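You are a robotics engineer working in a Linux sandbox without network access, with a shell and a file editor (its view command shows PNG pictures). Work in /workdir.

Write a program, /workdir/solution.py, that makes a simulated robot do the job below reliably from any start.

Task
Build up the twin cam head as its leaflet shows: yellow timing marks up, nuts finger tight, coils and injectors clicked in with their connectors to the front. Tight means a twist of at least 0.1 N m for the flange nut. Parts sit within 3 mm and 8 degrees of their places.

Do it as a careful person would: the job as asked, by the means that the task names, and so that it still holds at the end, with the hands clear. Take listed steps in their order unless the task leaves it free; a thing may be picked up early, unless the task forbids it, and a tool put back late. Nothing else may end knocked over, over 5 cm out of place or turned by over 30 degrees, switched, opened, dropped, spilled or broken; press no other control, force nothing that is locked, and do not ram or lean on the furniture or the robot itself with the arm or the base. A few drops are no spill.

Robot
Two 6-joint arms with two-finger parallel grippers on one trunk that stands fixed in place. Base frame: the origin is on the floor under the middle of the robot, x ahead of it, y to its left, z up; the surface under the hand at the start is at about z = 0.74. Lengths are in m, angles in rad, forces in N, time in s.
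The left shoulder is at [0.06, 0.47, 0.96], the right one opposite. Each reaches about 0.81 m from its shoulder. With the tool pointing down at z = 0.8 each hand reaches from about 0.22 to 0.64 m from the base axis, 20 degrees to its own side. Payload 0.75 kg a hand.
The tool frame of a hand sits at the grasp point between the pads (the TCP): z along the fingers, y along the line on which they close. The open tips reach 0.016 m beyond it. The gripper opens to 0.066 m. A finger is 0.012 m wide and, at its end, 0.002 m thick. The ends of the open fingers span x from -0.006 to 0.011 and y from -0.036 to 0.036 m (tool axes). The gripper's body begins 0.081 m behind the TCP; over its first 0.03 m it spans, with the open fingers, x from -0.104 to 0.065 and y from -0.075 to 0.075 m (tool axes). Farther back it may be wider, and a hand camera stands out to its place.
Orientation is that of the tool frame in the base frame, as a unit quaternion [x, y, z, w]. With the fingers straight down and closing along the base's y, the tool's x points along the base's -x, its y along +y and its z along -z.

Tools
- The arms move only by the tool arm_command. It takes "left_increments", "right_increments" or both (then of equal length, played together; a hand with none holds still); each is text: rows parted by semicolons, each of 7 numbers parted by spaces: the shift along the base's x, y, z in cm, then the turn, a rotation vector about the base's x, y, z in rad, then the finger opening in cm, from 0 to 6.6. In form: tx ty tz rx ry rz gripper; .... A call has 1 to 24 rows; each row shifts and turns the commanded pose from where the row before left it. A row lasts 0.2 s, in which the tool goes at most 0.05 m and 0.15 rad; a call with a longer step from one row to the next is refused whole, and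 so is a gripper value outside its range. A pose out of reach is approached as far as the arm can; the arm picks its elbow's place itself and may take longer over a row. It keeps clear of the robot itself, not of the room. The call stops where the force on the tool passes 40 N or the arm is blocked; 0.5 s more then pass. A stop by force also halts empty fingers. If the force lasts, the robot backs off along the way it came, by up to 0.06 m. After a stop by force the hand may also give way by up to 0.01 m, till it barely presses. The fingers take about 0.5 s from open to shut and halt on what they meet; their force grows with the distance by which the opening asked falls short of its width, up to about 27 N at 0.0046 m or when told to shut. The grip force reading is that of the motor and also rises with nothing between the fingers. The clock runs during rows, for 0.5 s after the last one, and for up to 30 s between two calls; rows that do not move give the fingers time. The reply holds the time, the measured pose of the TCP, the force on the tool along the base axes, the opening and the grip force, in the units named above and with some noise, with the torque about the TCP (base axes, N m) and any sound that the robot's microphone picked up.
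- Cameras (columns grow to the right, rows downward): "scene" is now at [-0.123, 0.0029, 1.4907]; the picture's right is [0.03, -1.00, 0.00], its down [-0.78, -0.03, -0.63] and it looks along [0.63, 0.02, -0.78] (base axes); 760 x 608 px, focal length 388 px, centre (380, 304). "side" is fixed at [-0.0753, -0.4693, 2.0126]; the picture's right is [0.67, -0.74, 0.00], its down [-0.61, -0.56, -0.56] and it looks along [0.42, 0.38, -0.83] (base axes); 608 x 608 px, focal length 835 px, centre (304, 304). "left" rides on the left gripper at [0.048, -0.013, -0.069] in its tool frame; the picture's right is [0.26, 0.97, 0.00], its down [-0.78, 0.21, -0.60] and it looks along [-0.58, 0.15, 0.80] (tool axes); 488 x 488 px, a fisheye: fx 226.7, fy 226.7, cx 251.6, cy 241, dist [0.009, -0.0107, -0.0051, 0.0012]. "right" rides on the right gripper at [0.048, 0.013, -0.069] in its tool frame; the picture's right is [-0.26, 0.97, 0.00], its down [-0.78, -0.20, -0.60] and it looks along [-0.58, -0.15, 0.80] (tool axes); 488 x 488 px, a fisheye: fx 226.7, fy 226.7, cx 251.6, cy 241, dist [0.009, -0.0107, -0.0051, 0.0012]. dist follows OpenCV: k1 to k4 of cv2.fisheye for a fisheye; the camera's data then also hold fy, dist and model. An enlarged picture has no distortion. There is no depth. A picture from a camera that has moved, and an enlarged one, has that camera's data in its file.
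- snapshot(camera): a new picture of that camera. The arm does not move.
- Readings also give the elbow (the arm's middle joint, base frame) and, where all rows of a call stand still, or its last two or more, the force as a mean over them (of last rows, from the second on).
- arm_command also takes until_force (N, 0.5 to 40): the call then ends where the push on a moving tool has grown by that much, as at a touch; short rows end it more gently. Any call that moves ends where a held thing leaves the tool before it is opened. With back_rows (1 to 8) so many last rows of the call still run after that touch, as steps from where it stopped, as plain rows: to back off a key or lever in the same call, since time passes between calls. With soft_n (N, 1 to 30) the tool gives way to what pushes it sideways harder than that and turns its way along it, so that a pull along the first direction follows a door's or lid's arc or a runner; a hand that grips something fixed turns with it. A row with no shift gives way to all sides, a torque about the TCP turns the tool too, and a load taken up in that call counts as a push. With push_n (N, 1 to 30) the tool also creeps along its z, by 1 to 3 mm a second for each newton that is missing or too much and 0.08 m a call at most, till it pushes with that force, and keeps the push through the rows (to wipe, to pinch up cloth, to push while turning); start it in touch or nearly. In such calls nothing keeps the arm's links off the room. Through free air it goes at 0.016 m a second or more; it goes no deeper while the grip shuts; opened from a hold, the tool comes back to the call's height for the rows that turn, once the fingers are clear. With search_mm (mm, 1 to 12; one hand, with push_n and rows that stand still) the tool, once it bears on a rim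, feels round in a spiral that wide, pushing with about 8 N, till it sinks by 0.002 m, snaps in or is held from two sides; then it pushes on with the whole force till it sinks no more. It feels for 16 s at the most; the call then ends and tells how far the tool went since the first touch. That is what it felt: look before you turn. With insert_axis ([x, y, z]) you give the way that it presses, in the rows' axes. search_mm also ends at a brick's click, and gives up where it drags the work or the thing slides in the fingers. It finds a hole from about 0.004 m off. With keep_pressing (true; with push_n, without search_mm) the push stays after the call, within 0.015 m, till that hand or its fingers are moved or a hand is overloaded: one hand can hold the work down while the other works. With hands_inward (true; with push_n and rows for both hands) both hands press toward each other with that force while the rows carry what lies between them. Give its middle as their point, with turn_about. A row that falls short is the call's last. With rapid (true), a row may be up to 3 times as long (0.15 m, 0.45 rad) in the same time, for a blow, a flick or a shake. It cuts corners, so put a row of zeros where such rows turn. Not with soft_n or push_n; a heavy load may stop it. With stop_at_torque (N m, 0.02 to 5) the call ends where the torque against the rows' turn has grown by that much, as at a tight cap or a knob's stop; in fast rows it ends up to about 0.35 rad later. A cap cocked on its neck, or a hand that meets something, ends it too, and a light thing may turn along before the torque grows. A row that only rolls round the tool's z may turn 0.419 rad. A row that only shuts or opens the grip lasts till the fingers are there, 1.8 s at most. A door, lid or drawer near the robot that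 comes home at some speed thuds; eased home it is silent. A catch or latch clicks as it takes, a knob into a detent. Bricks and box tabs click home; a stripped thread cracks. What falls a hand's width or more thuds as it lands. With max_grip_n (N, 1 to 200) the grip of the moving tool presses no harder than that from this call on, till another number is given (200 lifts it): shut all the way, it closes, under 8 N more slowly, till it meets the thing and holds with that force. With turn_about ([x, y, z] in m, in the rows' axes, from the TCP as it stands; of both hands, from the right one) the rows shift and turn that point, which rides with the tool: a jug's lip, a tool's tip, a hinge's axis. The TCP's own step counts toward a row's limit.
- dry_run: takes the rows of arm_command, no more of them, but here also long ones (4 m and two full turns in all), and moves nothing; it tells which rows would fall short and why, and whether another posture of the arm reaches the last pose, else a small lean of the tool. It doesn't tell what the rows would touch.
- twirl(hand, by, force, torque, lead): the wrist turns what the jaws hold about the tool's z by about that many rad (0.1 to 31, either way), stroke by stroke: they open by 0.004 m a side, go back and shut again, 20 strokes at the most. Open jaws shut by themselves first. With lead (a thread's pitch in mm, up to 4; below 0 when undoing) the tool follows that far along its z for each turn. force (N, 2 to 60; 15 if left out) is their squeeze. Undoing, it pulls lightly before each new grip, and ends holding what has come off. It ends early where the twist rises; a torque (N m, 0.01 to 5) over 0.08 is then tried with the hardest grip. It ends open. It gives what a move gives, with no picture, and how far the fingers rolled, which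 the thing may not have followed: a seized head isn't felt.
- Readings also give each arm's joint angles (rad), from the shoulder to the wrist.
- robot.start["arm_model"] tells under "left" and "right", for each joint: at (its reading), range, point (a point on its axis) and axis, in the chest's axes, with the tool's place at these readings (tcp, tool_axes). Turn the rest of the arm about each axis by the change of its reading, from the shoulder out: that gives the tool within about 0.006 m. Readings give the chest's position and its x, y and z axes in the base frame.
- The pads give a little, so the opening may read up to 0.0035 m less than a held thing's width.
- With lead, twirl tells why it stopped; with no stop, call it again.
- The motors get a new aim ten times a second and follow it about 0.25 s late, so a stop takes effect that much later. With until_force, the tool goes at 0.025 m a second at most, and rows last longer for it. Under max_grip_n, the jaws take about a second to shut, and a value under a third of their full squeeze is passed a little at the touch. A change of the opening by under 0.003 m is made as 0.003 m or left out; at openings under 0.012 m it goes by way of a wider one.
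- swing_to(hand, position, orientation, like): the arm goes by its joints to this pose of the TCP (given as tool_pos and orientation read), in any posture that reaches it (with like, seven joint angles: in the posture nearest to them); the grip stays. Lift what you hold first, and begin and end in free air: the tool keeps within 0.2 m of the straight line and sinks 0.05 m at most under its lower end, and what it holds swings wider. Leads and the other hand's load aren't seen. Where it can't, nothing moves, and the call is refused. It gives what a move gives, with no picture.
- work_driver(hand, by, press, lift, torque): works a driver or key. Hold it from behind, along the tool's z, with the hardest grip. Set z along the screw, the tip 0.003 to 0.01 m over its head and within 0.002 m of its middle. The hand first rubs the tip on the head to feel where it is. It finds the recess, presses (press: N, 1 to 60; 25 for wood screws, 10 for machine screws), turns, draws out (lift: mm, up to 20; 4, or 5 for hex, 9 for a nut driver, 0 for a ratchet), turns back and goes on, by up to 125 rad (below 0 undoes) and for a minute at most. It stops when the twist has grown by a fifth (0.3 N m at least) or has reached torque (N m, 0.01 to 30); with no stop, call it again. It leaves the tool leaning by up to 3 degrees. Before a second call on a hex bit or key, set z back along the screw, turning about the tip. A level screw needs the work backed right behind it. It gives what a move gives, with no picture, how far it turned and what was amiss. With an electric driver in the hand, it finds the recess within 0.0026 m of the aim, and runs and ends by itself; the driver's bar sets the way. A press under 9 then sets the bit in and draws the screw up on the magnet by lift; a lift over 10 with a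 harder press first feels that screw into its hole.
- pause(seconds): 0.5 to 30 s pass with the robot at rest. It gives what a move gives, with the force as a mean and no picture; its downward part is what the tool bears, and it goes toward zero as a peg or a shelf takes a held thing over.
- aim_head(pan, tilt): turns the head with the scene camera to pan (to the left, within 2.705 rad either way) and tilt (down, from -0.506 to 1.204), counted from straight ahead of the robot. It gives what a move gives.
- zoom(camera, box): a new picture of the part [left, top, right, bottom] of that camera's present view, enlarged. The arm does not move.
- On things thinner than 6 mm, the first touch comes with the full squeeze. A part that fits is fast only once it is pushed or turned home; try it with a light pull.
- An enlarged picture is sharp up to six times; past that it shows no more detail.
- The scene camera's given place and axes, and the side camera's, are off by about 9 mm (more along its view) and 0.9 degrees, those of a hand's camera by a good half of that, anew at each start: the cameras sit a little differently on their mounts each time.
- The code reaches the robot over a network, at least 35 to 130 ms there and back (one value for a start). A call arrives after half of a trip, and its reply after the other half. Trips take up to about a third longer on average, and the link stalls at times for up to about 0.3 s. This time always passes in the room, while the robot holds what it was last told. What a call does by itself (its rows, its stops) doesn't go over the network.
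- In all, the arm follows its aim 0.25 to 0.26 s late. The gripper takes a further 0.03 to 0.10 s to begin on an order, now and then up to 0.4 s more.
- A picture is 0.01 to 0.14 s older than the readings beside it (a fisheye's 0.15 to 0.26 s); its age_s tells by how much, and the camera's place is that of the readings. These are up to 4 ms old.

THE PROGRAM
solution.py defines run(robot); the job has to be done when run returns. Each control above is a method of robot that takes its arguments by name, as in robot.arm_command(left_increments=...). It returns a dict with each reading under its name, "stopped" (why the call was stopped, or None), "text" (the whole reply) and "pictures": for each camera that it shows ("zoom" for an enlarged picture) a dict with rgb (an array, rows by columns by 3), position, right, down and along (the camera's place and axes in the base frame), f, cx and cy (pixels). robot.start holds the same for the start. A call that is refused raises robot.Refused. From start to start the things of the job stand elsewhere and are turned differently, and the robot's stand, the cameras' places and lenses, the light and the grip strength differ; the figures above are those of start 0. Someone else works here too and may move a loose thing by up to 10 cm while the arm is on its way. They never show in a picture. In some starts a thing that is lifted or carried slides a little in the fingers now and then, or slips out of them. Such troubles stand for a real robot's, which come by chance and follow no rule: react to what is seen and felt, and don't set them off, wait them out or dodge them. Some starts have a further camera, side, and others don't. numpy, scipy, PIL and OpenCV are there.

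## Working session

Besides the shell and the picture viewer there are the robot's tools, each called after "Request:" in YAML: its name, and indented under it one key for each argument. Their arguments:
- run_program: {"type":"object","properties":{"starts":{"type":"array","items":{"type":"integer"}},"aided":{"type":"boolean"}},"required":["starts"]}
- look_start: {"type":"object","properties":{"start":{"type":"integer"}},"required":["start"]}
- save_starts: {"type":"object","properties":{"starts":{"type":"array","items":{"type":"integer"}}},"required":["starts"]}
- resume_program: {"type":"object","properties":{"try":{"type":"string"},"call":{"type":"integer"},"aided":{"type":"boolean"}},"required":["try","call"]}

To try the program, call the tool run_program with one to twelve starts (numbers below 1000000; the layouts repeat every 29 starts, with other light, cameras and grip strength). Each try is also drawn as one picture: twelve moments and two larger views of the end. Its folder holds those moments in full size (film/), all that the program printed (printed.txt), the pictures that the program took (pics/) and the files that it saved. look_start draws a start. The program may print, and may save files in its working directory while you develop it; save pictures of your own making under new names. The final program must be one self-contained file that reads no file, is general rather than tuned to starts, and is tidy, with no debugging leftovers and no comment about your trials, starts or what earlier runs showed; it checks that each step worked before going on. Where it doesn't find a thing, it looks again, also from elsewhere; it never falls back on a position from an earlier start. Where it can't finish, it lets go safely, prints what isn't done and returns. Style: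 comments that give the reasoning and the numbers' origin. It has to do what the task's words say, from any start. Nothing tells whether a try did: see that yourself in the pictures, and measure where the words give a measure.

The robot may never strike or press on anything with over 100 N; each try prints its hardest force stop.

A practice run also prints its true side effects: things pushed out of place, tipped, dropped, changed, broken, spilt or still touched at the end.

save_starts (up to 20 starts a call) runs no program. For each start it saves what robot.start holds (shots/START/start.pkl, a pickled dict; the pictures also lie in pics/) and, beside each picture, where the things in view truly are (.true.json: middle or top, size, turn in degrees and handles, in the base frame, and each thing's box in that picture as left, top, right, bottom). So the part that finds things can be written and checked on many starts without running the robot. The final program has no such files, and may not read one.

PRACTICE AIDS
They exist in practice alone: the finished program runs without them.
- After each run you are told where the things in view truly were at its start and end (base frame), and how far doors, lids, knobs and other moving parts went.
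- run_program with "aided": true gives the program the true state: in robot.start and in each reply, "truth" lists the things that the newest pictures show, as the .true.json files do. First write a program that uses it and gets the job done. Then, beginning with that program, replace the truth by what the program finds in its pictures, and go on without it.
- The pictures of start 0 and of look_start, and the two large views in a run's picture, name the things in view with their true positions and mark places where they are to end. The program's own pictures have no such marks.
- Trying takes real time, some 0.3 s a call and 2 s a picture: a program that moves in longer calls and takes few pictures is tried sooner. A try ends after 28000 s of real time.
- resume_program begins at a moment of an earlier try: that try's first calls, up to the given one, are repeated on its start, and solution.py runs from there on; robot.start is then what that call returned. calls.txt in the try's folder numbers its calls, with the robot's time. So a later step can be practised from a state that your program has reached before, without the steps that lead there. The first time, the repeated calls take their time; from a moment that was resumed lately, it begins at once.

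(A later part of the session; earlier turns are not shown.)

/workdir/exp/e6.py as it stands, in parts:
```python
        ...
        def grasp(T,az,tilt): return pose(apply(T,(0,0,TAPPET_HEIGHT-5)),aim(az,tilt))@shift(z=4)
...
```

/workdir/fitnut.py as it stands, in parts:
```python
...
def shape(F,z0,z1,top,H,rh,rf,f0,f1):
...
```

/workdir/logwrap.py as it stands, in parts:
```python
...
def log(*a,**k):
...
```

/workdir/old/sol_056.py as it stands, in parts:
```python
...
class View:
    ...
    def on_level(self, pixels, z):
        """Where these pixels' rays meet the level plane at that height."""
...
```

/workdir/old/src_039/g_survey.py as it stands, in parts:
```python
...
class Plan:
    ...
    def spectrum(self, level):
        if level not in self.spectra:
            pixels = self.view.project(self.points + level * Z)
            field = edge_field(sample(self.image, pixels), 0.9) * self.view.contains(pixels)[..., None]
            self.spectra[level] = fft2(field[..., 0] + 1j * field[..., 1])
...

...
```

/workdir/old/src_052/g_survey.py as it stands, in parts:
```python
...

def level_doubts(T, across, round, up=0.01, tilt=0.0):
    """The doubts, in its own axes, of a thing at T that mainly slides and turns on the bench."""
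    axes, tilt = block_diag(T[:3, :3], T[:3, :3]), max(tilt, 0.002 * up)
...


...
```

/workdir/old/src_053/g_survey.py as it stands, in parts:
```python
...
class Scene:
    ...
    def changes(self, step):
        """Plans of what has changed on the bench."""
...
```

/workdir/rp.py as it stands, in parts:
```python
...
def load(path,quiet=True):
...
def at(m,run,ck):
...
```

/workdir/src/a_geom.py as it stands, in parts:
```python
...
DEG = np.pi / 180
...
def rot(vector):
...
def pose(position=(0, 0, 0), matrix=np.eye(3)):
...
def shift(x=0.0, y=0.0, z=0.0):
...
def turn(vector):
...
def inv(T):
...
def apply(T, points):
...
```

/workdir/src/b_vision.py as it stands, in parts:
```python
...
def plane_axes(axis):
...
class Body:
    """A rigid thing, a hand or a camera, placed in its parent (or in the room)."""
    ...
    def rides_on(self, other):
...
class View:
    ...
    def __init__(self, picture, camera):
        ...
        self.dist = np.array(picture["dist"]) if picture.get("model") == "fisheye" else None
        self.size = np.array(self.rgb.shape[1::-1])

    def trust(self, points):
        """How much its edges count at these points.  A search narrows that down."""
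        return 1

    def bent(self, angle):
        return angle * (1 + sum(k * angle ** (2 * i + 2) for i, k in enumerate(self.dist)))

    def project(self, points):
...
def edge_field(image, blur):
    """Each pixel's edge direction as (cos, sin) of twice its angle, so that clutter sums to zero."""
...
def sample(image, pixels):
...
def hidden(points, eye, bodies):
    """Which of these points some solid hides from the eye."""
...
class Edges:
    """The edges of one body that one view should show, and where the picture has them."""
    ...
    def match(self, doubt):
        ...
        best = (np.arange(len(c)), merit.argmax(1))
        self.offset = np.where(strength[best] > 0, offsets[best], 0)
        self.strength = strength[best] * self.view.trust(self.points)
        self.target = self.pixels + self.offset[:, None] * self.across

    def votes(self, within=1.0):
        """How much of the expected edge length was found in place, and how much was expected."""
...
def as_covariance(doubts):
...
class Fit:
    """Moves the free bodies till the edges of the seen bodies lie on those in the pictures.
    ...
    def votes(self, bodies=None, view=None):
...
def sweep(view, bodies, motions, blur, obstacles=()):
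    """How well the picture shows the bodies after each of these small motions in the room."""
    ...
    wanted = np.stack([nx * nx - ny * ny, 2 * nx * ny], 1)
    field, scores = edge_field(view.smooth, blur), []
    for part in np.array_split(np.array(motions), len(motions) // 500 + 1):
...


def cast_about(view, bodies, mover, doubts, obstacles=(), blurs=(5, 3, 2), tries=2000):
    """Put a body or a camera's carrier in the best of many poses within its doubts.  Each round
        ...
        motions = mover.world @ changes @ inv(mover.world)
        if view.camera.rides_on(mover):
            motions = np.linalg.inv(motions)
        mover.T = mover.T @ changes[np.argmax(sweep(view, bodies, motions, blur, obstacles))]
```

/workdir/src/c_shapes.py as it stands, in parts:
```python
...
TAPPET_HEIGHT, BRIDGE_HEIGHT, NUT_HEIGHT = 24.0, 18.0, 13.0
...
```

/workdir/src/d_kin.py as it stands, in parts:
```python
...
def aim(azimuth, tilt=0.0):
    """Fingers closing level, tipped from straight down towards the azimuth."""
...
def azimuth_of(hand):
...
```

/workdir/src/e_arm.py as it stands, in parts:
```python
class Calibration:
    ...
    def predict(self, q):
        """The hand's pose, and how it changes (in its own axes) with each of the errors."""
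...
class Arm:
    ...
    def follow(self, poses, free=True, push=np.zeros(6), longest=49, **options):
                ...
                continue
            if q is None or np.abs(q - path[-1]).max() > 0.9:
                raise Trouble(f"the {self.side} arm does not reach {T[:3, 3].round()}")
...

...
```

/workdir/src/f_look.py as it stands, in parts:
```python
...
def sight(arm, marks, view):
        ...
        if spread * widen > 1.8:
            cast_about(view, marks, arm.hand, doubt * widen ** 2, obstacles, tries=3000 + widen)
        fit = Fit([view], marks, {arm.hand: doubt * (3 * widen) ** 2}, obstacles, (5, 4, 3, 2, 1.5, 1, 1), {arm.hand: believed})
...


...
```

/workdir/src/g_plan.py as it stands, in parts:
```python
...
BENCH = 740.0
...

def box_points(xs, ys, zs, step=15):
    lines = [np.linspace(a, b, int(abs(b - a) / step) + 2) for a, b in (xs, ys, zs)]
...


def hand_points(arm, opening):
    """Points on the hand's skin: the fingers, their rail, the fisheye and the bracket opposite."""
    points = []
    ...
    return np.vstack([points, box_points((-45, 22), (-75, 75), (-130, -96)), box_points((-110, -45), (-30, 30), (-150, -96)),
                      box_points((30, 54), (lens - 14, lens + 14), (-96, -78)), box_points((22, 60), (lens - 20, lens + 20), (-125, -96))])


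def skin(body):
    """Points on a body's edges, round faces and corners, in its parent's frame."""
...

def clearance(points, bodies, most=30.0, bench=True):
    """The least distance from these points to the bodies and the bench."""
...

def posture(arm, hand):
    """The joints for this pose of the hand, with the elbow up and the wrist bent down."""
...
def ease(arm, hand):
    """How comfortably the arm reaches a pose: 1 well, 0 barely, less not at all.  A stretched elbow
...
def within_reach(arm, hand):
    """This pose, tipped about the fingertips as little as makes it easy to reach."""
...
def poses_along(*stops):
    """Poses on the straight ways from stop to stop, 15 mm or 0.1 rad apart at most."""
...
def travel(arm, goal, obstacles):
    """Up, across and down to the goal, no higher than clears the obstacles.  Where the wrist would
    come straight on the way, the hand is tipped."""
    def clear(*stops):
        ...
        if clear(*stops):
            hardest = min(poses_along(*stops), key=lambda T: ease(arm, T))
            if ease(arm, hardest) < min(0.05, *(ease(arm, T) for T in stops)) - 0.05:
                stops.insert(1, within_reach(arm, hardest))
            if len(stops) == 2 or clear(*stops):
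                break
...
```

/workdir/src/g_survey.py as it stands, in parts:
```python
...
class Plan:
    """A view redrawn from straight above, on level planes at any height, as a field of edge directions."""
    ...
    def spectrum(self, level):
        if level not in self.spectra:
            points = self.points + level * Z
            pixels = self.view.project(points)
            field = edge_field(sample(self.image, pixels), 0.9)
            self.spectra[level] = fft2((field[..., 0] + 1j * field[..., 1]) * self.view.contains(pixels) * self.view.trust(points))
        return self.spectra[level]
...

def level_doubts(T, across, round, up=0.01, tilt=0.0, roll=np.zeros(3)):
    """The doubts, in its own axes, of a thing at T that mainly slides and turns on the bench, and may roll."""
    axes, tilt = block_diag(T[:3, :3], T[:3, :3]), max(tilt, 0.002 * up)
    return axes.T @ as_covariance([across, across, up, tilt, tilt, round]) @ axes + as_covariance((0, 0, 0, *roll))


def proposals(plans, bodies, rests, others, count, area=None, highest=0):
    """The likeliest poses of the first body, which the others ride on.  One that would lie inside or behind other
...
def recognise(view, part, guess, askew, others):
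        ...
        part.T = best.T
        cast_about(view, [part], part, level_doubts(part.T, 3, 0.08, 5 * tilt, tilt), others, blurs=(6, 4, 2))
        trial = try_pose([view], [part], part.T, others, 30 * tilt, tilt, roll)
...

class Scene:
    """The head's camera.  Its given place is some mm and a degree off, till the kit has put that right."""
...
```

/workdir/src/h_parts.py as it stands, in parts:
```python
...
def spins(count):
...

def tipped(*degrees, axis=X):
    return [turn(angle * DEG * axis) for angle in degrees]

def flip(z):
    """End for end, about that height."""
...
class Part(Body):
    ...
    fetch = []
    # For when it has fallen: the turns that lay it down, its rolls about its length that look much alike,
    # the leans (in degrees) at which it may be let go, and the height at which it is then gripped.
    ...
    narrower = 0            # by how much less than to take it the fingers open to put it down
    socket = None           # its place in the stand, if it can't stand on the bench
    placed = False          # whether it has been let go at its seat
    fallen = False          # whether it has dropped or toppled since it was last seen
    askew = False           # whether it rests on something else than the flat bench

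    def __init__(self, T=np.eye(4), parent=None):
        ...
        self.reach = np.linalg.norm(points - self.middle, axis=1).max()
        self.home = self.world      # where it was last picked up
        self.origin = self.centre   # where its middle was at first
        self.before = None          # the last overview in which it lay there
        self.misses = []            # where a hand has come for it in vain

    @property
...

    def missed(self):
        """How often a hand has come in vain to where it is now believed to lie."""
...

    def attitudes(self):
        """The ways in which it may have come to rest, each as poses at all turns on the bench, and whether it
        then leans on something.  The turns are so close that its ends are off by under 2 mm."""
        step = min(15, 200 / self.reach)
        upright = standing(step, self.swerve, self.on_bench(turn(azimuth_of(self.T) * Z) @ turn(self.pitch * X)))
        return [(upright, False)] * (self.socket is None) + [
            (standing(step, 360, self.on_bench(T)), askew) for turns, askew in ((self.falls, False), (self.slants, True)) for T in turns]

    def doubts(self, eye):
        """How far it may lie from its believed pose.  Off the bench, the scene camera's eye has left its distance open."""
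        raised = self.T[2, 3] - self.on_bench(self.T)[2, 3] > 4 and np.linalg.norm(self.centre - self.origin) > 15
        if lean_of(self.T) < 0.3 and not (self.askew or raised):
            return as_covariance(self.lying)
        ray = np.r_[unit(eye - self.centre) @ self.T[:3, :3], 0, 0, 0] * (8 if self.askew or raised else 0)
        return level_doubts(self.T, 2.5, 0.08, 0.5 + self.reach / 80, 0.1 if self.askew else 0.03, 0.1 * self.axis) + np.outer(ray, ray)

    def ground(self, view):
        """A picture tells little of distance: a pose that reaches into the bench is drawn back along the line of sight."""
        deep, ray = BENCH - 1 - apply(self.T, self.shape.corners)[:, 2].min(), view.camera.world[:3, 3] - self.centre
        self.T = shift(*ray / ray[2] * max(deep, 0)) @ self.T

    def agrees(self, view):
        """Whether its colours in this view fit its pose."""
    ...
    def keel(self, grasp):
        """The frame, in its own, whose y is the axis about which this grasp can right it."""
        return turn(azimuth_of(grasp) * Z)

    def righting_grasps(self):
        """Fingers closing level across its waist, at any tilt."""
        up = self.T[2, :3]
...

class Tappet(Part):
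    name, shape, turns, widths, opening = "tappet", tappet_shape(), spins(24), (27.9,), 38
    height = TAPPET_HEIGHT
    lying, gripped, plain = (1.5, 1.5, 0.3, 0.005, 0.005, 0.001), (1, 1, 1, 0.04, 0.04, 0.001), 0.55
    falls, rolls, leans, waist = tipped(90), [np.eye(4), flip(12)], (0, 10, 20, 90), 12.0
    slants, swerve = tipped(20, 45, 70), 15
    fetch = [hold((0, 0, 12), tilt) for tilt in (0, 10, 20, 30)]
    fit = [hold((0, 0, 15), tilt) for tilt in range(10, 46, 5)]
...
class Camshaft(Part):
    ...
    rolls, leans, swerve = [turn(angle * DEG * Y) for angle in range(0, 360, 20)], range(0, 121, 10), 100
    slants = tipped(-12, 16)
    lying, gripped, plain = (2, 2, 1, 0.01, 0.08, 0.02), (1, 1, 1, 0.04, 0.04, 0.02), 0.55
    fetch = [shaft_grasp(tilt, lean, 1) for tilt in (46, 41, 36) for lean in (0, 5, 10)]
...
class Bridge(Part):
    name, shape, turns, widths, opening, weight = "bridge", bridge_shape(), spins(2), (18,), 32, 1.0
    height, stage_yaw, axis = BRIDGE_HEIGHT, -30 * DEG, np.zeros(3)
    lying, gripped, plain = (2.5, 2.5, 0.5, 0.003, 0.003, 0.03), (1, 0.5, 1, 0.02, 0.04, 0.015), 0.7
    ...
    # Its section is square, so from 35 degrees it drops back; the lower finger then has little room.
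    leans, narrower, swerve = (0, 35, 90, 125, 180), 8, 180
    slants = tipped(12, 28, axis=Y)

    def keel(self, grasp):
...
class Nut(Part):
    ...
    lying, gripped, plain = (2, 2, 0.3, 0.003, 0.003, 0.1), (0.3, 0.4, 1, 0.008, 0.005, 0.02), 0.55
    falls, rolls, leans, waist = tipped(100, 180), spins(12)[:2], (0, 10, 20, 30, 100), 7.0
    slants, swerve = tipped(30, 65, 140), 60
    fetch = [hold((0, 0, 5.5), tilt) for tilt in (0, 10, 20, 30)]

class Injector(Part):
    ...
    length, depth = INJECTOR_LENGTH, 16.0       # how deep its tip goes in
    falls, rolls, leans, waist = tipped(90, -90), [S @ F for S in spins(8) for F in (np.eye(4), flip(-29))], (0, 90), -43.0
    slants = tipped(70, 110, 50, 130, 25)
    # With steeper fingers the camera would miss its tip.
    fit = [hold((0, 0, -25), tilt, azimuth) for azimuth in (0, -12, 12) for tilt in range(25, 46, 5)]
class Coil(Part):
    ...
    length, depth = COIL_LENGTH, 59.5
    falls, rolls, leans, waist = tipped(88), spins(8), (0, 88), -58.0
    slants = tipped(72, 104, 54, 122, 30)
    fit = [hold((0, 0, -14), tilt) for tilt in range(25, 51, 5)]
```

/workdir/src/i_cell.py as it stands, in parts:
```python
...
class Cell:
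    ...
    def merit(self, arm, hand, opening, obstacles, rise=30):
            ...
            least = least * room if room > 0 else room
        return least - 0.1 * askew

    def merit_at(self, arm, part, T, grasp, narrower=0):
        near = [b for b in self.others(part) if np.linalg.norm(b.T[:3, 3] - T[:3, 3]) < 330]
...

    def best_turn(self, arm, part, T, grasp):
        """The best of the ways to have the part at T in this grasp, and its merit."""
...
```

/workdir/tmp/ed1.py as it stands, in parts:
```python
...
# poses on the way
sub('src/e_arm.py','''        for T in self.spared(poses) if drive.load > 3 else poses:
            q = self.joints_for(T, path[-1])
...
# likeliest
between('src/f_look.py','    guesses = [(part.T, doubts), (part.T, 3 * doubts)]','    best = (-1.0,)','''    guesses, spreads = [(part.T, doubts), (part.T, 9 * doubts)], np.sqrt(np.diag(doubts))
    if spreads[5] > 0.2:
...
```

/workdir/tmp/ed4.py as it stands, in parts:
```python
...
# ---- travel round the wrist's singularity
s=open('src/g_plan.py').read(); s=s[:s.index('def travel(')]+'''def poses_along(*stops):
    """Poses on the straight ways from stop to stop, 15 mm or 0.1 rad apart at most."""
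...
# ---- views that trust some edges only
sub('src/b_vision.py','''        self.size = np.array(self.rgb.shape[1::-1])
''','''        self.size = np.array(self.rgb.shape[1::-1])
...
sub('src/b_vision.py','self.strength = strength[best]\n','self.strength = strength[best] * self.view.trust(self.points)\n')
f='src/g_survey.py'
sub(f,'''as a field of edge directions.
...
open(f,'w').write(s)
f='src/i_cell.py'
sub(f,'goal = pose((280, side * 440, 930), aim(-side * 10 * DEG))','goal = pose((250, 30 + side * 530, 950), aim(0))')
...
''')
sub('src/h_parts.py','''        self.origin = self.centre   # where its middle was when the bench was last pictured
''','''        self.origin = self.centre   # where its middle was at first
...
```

View /workdir/tmp/a.jpg

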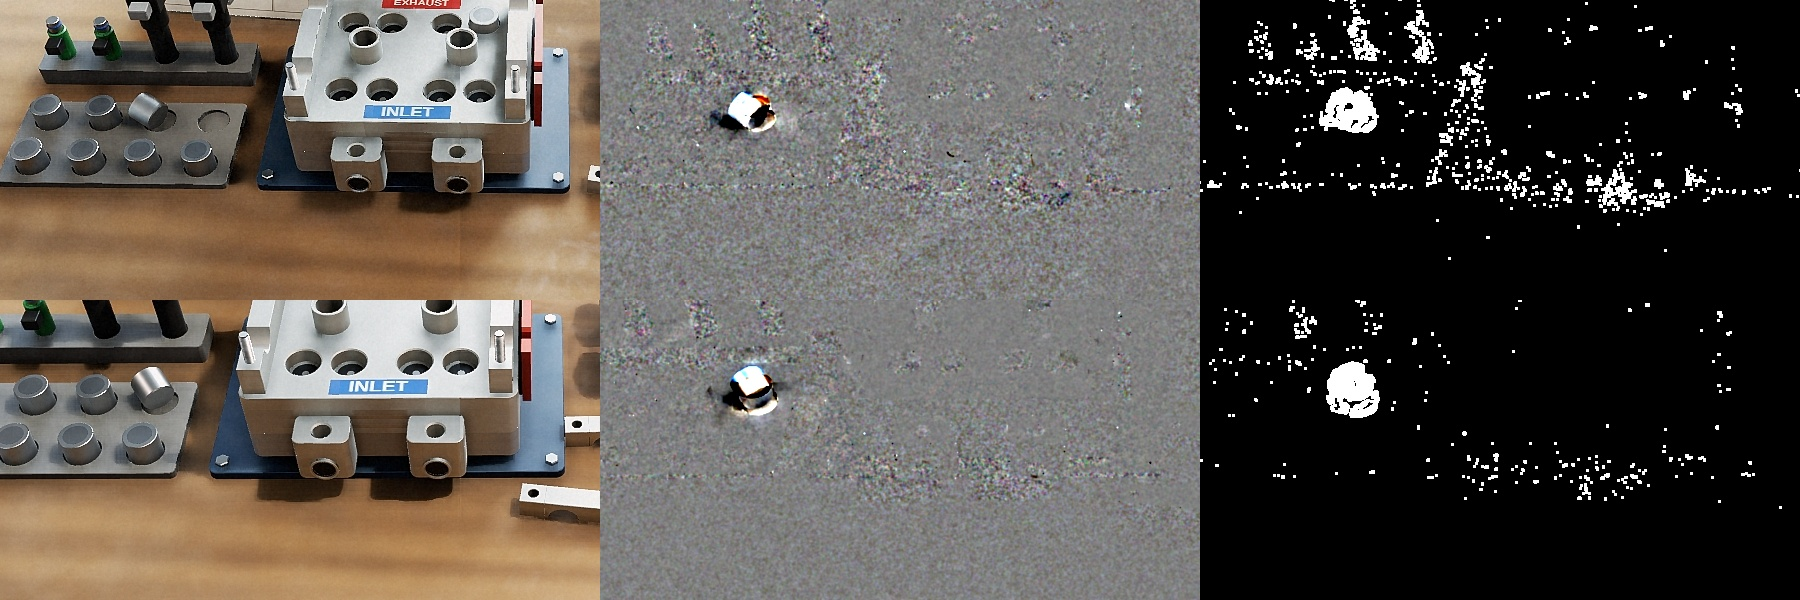

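```bash
cd /workdir && cat > tmp/c4.py <<'E'
import sys; sys.path.insert(0,'/workdir')
from rp import *
import cv2,itertools
m=load('/workdir/old/sol_056.py')
for run,n,name in pickle.load(open('/workdir/tmp/firsts.pkl','rb')):
    c=at(m,run,'case'+n); w=c.case['wanted']; a,b=w.before,c.case['overview']
    d=b.smooth-a.smooth; s=np.linalg.norm(cv2.GaussianBlur(d,(0,0),0.8)-cv2.GaussianBlur(d,(0,0),3),axis=2); s=cv2.GaussianBlur(s,(0,0),2)
    thr=4+2*np.median(s); k,lab,st,_=cv2.connectedComponentsWithStats((s>thr).astype(np.uint8)); o=[]
    for i in range(1,k):
        l,t,W,H,A=st[i]; cs=b.on_level(list(itertools.product((l,l+W),(t,t+H))),750); p=cs.mean(0)
        if A>30 and p[0]>230: o.append((-A,'(%d,%d|%d a%d p%d)'%(*p[:2],np.ptp(cs,axis=0).max()/2,A,s[lab==i].max())))
    print(run[-2:],n,name[:3],'%.1f'%np.median(s),*[t for _,t in sorted(o)])
E
python3 tmp/c4.py | cut -c1-170
```

```text
58 65 tap 1.5 (597,340|34 a2381 p76)
58 176 tap 1.5 (603,459|45 a2842 p76) (592,390|30 a1850 p88) (700,470|31 a1032 p35) (553,449|13 a127 p9)
58 294 tap 1.5 (608,495|47 a3615 p94) (551,490|10 a151 p14) (708,478|4 a33 p11)
58 529 tap 1.5 (530,337|32 a2341 p85) (554,262|31 a1361 p46) (516,264|9 a241 p25)
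58 659 tap 1.5 (534,372|46 a3625 p78) (517,403|8 a93 p9) (502,346|8 a90 p8) (538,328|4 a46 p8)
58 741 tap 1.5 (648,212|37 a2533 p67) (529,438|32 a2284 p87) (587,206|10 a117 p11) (644,168|7 a61 p11) (519,456|4 a37 p9)
58 1009 inj 1.5 (689,518|43 a2433 p78) (669,467|6 a61 p11)
58 1120 inj 1.5 (690,469|47 a2548 p50) (716,386|32 a1745 p43) (623,393|10 a82 p8) (670,487|7 a64 p12)
58 1360 coi 1.5 (762,438|38 a858 p70) (749,458|24 a415 p64) (789,468|6 a42 p11) (767,423|6 a38 p10)
58 1438 coi 1.5 (740,368|63 a1760 p36) (686,356|13 a107 p14)
59 65 tap 1.6 (578,350|39 a2735 p78) (562,306|11 a90 p9)
59 281 tap 1.6 (585,388|34 a2041 p80) (552,384|5 a61 p11) (558,370|4 a34 p9)
59 583 tap 1.6 (575,444|30 a1794 p87) (726,205|36 a1584 p59) (534,438|6 a76 p10) (706,231|6 a58 p13)
59 671 tap 1.6 (515,336|33 a2213 p80) (450,369|28 a1705 p51) (505,305|13 a141 p10)
59 737 tap 1.6 (514,388|33 a2088 p80) (378,560|32 a1750 p47)
59 994 tap 1.6 (524,443|25 a1047 p26)
59 1151 tap 1.6 (616,228|38 a2654 p95) (511,492|33 a2146 p86) (527,-234|8 a118 p18) (484,177|4 a67 p20) (605,-331|4 a47 p13) (695,180|4 a43 p11) (650,30|9 a39 p8) (596,30
59 1293 inj 1.6 (546,412|42 a2610 p78) (671,504|48 a2496 p60) (582,392|30 a1656 p76) (654,470|7 a61 p9)
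59 1461 inj 1.6 (638,429|82 a6343 p82) (601,89|3 a39 p11)
61 100 tap 0.5 (587,388|37 a1592 p50)
61 426 tap 0.5 (319,639|41 a2160 p44) (514,485|42 a1801 p77) (510,442|7 a63 p7) (599,949|8 a55 p17) (717,154|7 a38 p9) (532,125|5 a37 p11)
61 516 inj 0.5 (683,500|56 a2237 p63) (636,457|27 a283 p11) (565,494|6 a60 p10)
61 777 inj 0.5 (644,487|80 a4277 p81) (555,479|11 a100 p6) (614,416|10 a87 p7) (765,424|14 a86 p9) (785,260|9 a47 p11)
61 1001 coi 0.5 (650,385|144 a8407 p82) (513,376|22 a440 p12) (487,207|14 a124 p6) (601,271|12 a108 p7) (490,378|10 a94 p7) (614,455|9 a65 p7) (587,942|8 a54 p17) (516,27
61 1392 coi 0.5 (531,299|66 a4290 p59) (711,374|83 a4073 p82) (491,881|55 a663 p53) (590,944|8 a56 p18) (615,388|7 a48 p7)
62 66 tap 1.0 (588,320|44 a2844 p94) (495,90|7 a125 p34) (632,-60|7 a95 p20)
62 297 tap 1.0 (903,104|101 a4560 p30) (858,239|95 a3380 p25) (582,384|40 a1665 p92) (907,383|80 a1224 p19) (797,80|36 a1122 p21) (748,308|46 a1060 p29) (954,238|28 a464 
62 547 tap 1.0 (565,427|57 a3368 p92) (499,406|21 a418 p20) (539,372|8 a89 p12)
62 642 tap 1.0 (588,488|47 a2170 p81)
63 101 tap 2.0 (592,392|31 a1293 p71) (631,340|29 a1157 p58)
63 249 tap 2.0 (539,387|36 a1625 p74)
63 340 tap 2.0 (535,445|34 a1472 p71) (590,386|33 a1469 p78) (504,441|6 a35 p9)
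63 428 tap 2.0 (538,498|35 a1519 p71)
63 724 inj 2.0 (685,519|54 a1965 p56) (651,473|9 a73 p10) (675,468|8 a53 p10)
64 160 tap 1.3 (592,474|17 a244 p22) (593,499|14 a119 p9)
64 216 tap 1.3 (525,325|33 a1726 p85) (616,395|38 a1686 p59) (515,294|16 a195 p11) (602,348|6 a52 p8)
64 465 tap 1.3 (534,375|15 a253 p21) (541,389|11 a118 p9)
64 546 tap 1.3 (719,257|53 a1915 p82) (523,429|34 a1782 p90) (594,302|16 a366 p17)
64 773 tap 1.3 (555,485|66 a3622 p91)
64 866 inj 1.3 (684,488|53 a2596 p66) (619,436|6 a55 p10)
64 1245 inj 1.3 (384,210|41 a2678 p50) (685,448|54 a2358 p73) (661,399|11 a81 p8)
65 96 tap 2.0 (587,380|34 a1703 p58) (531,177|5 a55 p17) (597,11|4 a43 p15)
65 266 tap 2.0 (749,167|48 a1894 p75) (582,421|28 a1202 p75) (531,177|5 a61 p17) (597,11|5 a46 p15)
65 394 tap 2.0 (584,479|33 a1315 p73) (607,264|28 a799 p33) (541,470|12 a126 p12) (531,177|5 a60 p18) (597,11|4 a40 p15)
65 490 tap 2.0 (531,177|6 a57 p17) (597,11|5 a50 p16) (536,361|5 a33 p12)
65 547 tap 2.0 (517,430|39 a2341 p66)
65 643 tap 2.0 (533,478|22 a320 p22) (531,177|5 a58 p18) (597,11|4 a46 p15)
65 706 inj 2.0 (680,491|47 a2034 p60) (549,560|42 a1965 p66) (588,479|14 a202 p11) (639,447|6 a41 p9)
65 852 inj 2.0 (412,96|35 a2335 p73) (682,445|47 a1760 p47) (532,177|5 a51 p17) (664,393|5 a46 p10) (513,431|5 a44 p15) (597,10|4 a31 p12)
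65 2263 coi 2.0 (726,411|72 a3613 p74) (339,378|70 a3101 p58) (641,429|21 a221 p12) (661,428|8 a87 p14) (579,88|4 a36 p16)
65 2537 coi 2.0 (745,397|169 a12140 p80) (844,269|196 a8134 p77) (582,478|30 a707 p17) (655,368|25 a551 p17) (778,187|18 a266 p18) (854,-7|34 a216 p16) (813,37|15 a81 p13
```

```bash
cd /workdir && cat > tmp/ed5.py <<'E'
from sub import *
f='src/b_vision.py'
sub(f,'''        self.size = np.array(self.rgb.shape[1::-1])

    def trust(self, points):
        """How much its edges count at these points.  A search narrows that down."""
        return 1
''','''        self.size = np.array(self.rgb.shape[1::-1])
        self.fields = {}

    def field(self, blur):
        if blur not in self.fields:
            self.fields[blur] = edge_field(self.smooth, blur)
        return self.fields[blur]
''')
sub(f,'strength[best] * self.view.trust(self.points)','strength[best]')
sub(f,'edge_field(view.smooth, blur), []','view.field(blur), []')
sub(f,'def cast_about(view, bodies','def cast_about(views, bodies')
sub(f,'''        if view.camera.rides_on(mover):
            motions = np.linalg.inv(motions)
        mover.T = mover.T @ changes[np.argmax(sweep(view, bodies, motions, blur, obstacles))]''',
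'''        if views[0].camera.rides_on(mover):
            motions = np.linalg.inv(motions)
        mover.T = mover.T @ changes[np.argmax(sum(sweep(view, bodies, motions, blur, obstacles) for view in views))]''')
f='src/f_look.py'
sub(f,'cast_about(view, marks','cast_about([view], marks'); sub(f,'cast_about(view, [part]','cast_about([view], [part]')

f='src/g_plan.py'
sub(f,'def box_points(xs, ys, zs, step=15):','def box_points(xs, ys, zs, step=12):')
sub(f,'the fisheye and the bracket opposite."""','the fisheye, the bracket opposite and the wrist."""')
sub(f,'''box_points((22, 60), (lens - 20, lens + 20), (-125, -96))])''','''box_points((22, 60), (lens - 20, lens + 20), (-125, -96)),
                      box_points((-36, 24), (-30, 30), (-240, -130))])''')
between(f,'def clearance(','def posture(','''def gaps(points, bodies, most=30.0, bench=True):
    """The distance from each of these points to the bodies and the bench."""
    least = np.minimum(most, points[:, 2] - BENCH) if bench else np.full(len(points), float(most))
    for body in bodies:
        local = apply(inv(body.world), points)
        low, high = local.min(0), local.max(0)
        for normals, offsets, middle, radius in body.shape.solids:
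            if np.linalg.norm(middle - np.clip(middle, low, high)) < radius + most:
                least = np.minimum(least, (normals @ local.T - offsets[:, None]).max(0))
    return least


def clearance(points, bodies, most=30.0, bench=True):
    return gaps(points, bodies, most, bench).min()


''')
sub(f,'''Where the wrist would
    come straight on the way, the hand is tipped."""''','''Where the wrist would
    come straight or run into its stop on the straight way across, the joints turn evenly instead."""''')
sub(f,'''            hardest = min(poses_along(*stops), key=lambda T: ease(arm, T))
            if ease(arm, hardest) < min(0.05, *(ease(arm, T) for T in stops)) - 0.05:
                stops.insert(1, within_reach(arm, hardest))
''','''            eases, ends = [ease(arm, T) for T in poses_along(*stops)], [posture(arm, T) for T in stops]
            if min(eases) < min(0.05, eases[0], eases[-1]) - 0.05 and all(q is not None for q in ends):
                between = np.linspace(*ends, int(np.ptp(ends, axis=0).max() / 0.6) + 3)[1:-1]
                stops[1:1] = [arm.calibration.predict(q)[0] for q in between]
''')
f='src/e_arm.py'
sub(f,'''            if q is None or np.abs(q - path[-1]).max() > 0.9:''','''            if q is None or np.abs(q - path[-1]).max() > 0.9 or q[4] < min(0, self.q[4] - 0.1):     # the wrist must not fold over''')

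f='src/g_survey.py'
sub(f,'''            points = self.points + level * Z
            pixels = self.view.project(points)
''','''            pixels = self.view.project(self.points + level * Z)
''')
sub(f,' * self.view.trust(points))',')')
sub(f,'''def level_doubts(T, across, round, up=0.01, tilt=0.0, roll=np.zeros(3)):
    """The doubts, in its own axes, of a thing at T that mainly slides and turns on the bench, and may roll."""''',
'''def level_doubts(T, across, round, up=0.01, tilt=0.0):
    """The doubts, in its own axes, of a thing at T that mainly slides and turns on the bench."""''')
sub(f,' @ axes + as_covariance((0, 0, 0, *roll))',' @ axes')
between(f,'def proposals(','class Scene:','''def locate(plans, bodies, rests, others, count=5, up=0.01, allowed=lambda point: True):
    """Put the first body, which the others ride on, where the plans' views show them best, and tell how well.
    Places inside or behind other things are passed over."""
    first, views = bodies[0], [plan.view for plan in plans]
    tried, best = [], (0.0, first.T)
    for _, first.T in sorted((c for plan in plans for c in plan.candidates(bodies, rests, 16 * count)), key=lambda c: -c[0]):
        points = skin(first)
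        middle = points.mean(0)
        if (len(tried) < count and allowed(middle) and all(np.linalg.norm(middle - p) > 6 for p in tried)
                and not hidden(middle[None], views[0].camera.T[:3, 3], others)[0] and clearance(points, others, 0, bench=False) > -2.5):
            tried.append(middle)
            search = (7, 5, 3, 2, 1.5, 1, 1) if up > 5 else (4, 2.5, 1.5, 1, 1)
            quality = Fit(views, bodies, {first: level_doubts(first.T, max(3, up), 0.1, up)}, others, search).quality()
            best = max(best, (quality, first.T), key=lambda trial: trial[0])
    first.T = best[1]
    return best[0]


''')
open('src/g_tumble.py','w').write('''

# ---------------------------------------------------------------- finding what has fallen or been moved

class Change:
    """How strongly edges have come or gone between two overviews.  Grain and soft shadows stay under 20."""

    def __init__(self, earlier, latest):
        fine, coarse = (cv2.GaussianBlur(latest.smooth - earlier.smooth, (0, 0), blur) for blur in (0.8, 3))
        self.view, self.strength = latest, cv2.GaussianBlur(np.linalg.norm(fine - coarse, axis=2), (0, 0), 2)

    def at(self, points):
        return sample(self.strength, self.view.project(points))[..., 0]

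    def patches(self):
        """The middle pixel of each patch of change, and its half width in mm."""
        mask = cv2.morphologyEx((self.strength > 10).astype(np.uint8), cv2.MORPH_CLOSE, np.ones((5, 5)))
        _, labels, boxes, _ = cv2.connectedComponentsWithStats(mask)
        for k, (left, top, width, height, area) in enumerate(boxes):
            if k and area > 90 and self.strength[labels == k].max() > 20:
                corners = np.array([(left, top), (left + width, top + height)])
                yield corners.mean(0), np.ptp(self.view.on_level(corners, BENCH + 30), axis=0).max() / 2


def draw_to(points, eye, heights):
    """The points drawn along their lines of sight to these heights."""
    return eye + (points - eye) * (np.expand_dims(heights, -1) - eye[2]) / (points[..., 2:] - eye[2])


def agreed_poses(views, part, middle, loose, others, count):
    """The poses of a part that all the views together speak for most.  Its middle lies within `loose` of the
    first view's line of sight through that point, up to its own size nearer."""
    step, eyes = np.clip(part.reach / 18, 1.2, 3), [view.camera.T[:3, 3] for view in views]
    plans = [Plan(view, middle, loose + part.reach + part.rise, step) for view in views]
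    level = plans[0].points[np.linalg.norm((plans[0].points - middle)[..., :2], axis=2) < loose] + middle[2] * Z
    spots = np.vstack([draw_to(level, eyes[0], middle[2] + rise) for rise in np.arange(-9, part.rise, 1.5 * step)])
    gap = gaps(spots, others, 60)
    spots = spots[(gap > -2) & (gap < part.rise)]
    cells = [(draw_to(spots, eye, middle[2]) - middle)[:, :2] / step + plans[0].size // 2 for eye in eyes]
    found = []
    for attitude in part.attitudes() if len(spots) else []:
        part.T = shift(*middle) @ attitude @ shift(*-part.middle)
        score = sum(sample(plan.scores([part]).astype(np.float32), at)[:, 0] for plan, at in zip(plans, cells))
        score *= spots[:, 2] - middle[2] + apply(part.T, part.shape.corners)[:, 2].min() > BENCH - 4
        found.append((score.max(), spots[score.argmax()], attitude))
    chosen = []
    for _, spot, attitude in sorted(found, key=lambda option: -option[0]):
        ends = spot + np.outer((-1, 1), apply(attitude, part.reach * part.axis))
        if len(chosen) < count and all(np.abs(ends - other).max() > 5 + part.reach / 10 for other in chosen):
            chosen.append(ends)
            yield shift(*spot) @ attitude @ shift(*-part.middle)


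Trial = namedtuple("Trial", "quality evidence T")


def recognise(views, part, middle, loose, others):
    """The best pose near this point for a part that may lie any way up.  Its rolls look much alike; the
    evidence grows with the edges' length too, and so tells the side with more to see from the plain one."""
    def fitted(T, search):
        part.T = T
        if search:
            cast_about(views, [part], part, doubts, near, blurs=(6, 4), tries=800)
        fit = Fit(views, [part], {part: 2 * doubts} | dict.fromkeys(cameras, (1, 1, 1, 0, 0, 0)), near, (5, 3, 1.5, 1, 1))
        for camera, place in cameras.items():
            camera.T = place
        # The few edges of a mostly hidden thing are too easily found in anything else, and nothing hangs in the air.
        bare = sum(len(e.rows) for e in fit.edges) / max(sum(len(Edges(view, part, [part]).rows) for view in views), 1)
        possible = clearance(part.centre[None], near) > -3 and clearance(skin(part), near) < 5
        quality = fit.quality() * min(1, 0.5 + bare) * (1 if possible else 0.6)
        return Trial(quality, quality * fit.votes()[0] * 0.8 ** sum(not part.agrees(view) for view in views), part.T)

    cameras = {view.camera: view.camera.T for view in views}
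    near = [b for b in others if np.linalg.norm(b.T[:3, 3] - middle) < 250 + loose + part.reach]
    doubts = np.r_[1.5, 1.5, 1.5, np.full(3, min(0.1, 2 / part.reach)) + 0.05 * part.axis]
    trials = [fitted(T, True) for T in list(agreed_poses(views, part, middle, loose, near, 8))]
    log('   trials', ' '.join('%.2f' % t.quality for t in trials))
    best = Trial(0, 0, part.T)
    for trial in sorted(trials, key=lambda trial: -trial.quality)[:3]:
        if trial.quality > max(0.35, best.quality - 0.12):
            for T, search in [(trial.T @ S, False) for S in part.rolls[1:]] + [(None, True)]:
                trial = max(trial, fitted(trial.T if T is None else T, search), key=lambda trial: trial.evidence)
            best = max(best, trial, key=lambda trial: trial.quality * trial.evidence)
    return best
''')

f='src/h_parts.py'
between(f,'    # For when it has fallen:','    socket = None','''    # For when it has fallen: the range of its axis' slopes, its rolls about that axis that look much alike, the
    # leans at which it may be let go (all angles in degrees) and the heights at which it is then gripped.
    slopes, rolls, leans, waists = (0, 90), spins(1), (0,), ()
    swerve = 360            # the range of turns on the bench in which it is then looked for
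    narrow = 0              # the fingers' opening where there is little room
''')
sub(f,'''    askew = False           # whether it rests on something else than the flat bench
''','''    askew = False           # whether it rests otherwise than upright in its holder or on the bench
    ready = False           # whether it was last taken in a grasp that will do at its seat
    misses = 0              # how often a hand has come for it in vain
''')
sub(f,'''        self.home = self.world ''','''        self.rise = min(self.reach, 55)     # how high its middle can lie over what it rests on
        self.home = self.world ''')
sub(f,'''        self.misses = []            # where a hand has come for it in vain
''','')
between(f,'    def missed(self):','    def agrees(','''    def attitudes(self):
        """The turns in which it may have come to rest, so close that its ends are off by about 3 mm at most."""
        step = 90 / np.ceil(max(6, self.reach / 3.6))
        level = pose(matrix=np.array([self.axis, *plane_axes(self.axis)]))
        heading = np.arctan2(*(self.T[:3, :3] @ self.axis)[1::-1])
        for slope in step * np.arange(np.floor(self.slopes[0] / step), self.slopes[1] / step + 0.5) * DEG:
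            for yaw in np.linspace(-0.5, 0.5, max(5, int(self.swerve * np.cos(slope) / step)), endpoint=False):
                yield turn((heading + yaw * self.swerve * DEG) * Z) @ turn(-slope * Y) @ level

    def settle(self, others):
        """A pose that is nearly upright on the bare bench is made exactly so."""
        flat = self.on_bench(turn(azimuth_of(self.T) * Z) @ turn(self.pitch * X), self.centre[:2])
        corners = apply(flat, self.shape.corners)
        self.askew = np.abs(corners - apply(self.T, self.shape.corners)).max() > 3 or clearance(corners, others, bench=False) < 0
        self.T = self.T if self.askew else flat

    def doubts(self):
        """How far it may lie from its believed pose."""
        return np.r_[1.2, 1.2, 1.2, np.full(3, min(0.06, 1.2 / self.reach)) + 0.04 * self.axis] if self.askew else self.lying

''')
sub(f,'''        return turn(azimuth_of(grasp) * Z)
''','''        return turn((azimuth_of(grasp) if abs(grasp[2, 1]) < 0.7 else np.arctan2(grasp[1, 2], grasp[0, 2])) * Z)
''')
between(f,'''        """Fingers closing level across its waist''','class Tappet','''        """Across its waists at any tilt and from any side; a short part also between its ends."""
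        sides = spins(len(self.turns) * 2 if len(self.turns) == 6 else 24)
        grasps = [pose(waist * Z, aim(0, tilt * DEG)) @ shift(z=deep)
                  for waist in self.waists for tilt in range(-176, 180, 8) for deep in (self.widths[0] / 8, 1)]
        if self.socket is None:
            grasps += [pose(self.middle, rot(way * 90 * DEG * X)) @ shift(z=deep) for way in (-1, 1) for deep in (4, 0)]
        return [S @ grasp for grasp in grasps for S in sides]


''')
sub(f,'spins(24), (27.9,), 38','spins(24), (27.9, TAPPET_HEIGHT), 38')
sub(f,'''    falls, rolls, leans, waist = tipped(90), [np.eye(4), flip(12)], (0, 10, 20, 90), 12.0
    slants, swerve = tipped(20, 45, 70), 15
''','''    rolls, leans, waists, narrow = [np.eye(4), flip(12)], (0, 10, 20, 90), (12,), 34
''')
sub(f,'''    slants = tipped(-12, 16)
''','''    slopes, narrow = (-22, 26), 30
''')
sub(f,'BRIDGE_HEIGHT, -30 * DEG, np.zeros(3)','BRIDGE_HEIGHT, -30 * DEG, X')
sub(f,'''    leans, narrower, swerve = (0, 35, 90, 125, 180), 8, 180
    slants = tipped(12, 28, axis=Y)
''','''    slopes, leans, narrow = (0, 40), (0, 35, 90, 125, 180), 24
''')
sub(f,'''    falls, rolls, leans, waist = tipped(100, 180), spins(12)[:2], (0, 10, 20, 30, 100), 7.0
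    slants, swerve = tipped(30, 65, 140), 60
''','''    slopes, rolls, leans, waists, narrow = (-90, 90), spins(18)[:3], (0, 10, 20, 30, 100), (7,), 23
''')
sub(f,'''    falls, rolls, leans, waist = tipped(90, -90), [S @ F for S in spins(8) for F in (np.eye(4), flip(-29))], (0, 90), -43.0
    slants = tipped(70, 110, 50, 130, 25)
''','''    rolls = [S @ F for S in spins(10) for F in (np.eye(4), flip(-29))]
    slopes, leans, waists, narrow = (-40, 90), (0, 90), (-40, -32, -18), 24
''')
sub(f,'''    falls, rolls, leans, waist = tipped(88), spins(8), (0, 88), -58.0
    slants = tipped(72, 104, 54, 122, 30)
''','''    slopes, rolls, leans, waists, narrow = (-35, 90), spins(12), (0, 88), (-58, -32, -11), 35
''')
between(f,'def tipped(','def flip(','')

f='src/i_cell.py'
sub(f,'''        return least - 0.1 * askew
''','''        return least - 0.1 * askew * abs(least)
''')
between(f,'    def merit_at(','    def best_turn','''    def merit_at(self, arm, part, T, grasp, opening=None):
        near = [b for b in self.others(part) if np.linalg.norm(b.T[:3, 3] - T[:3, 3]) < 330]
        return self.merit(arm, T @ grasp, opening or part.opening - 3, near + [Body("", T, part.shape)])

''')
E
python3 tmp/ed5.py 2>&1 || PYTHONPATH=. python3 tmp/ed5.py
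```

```text
(no output)
```

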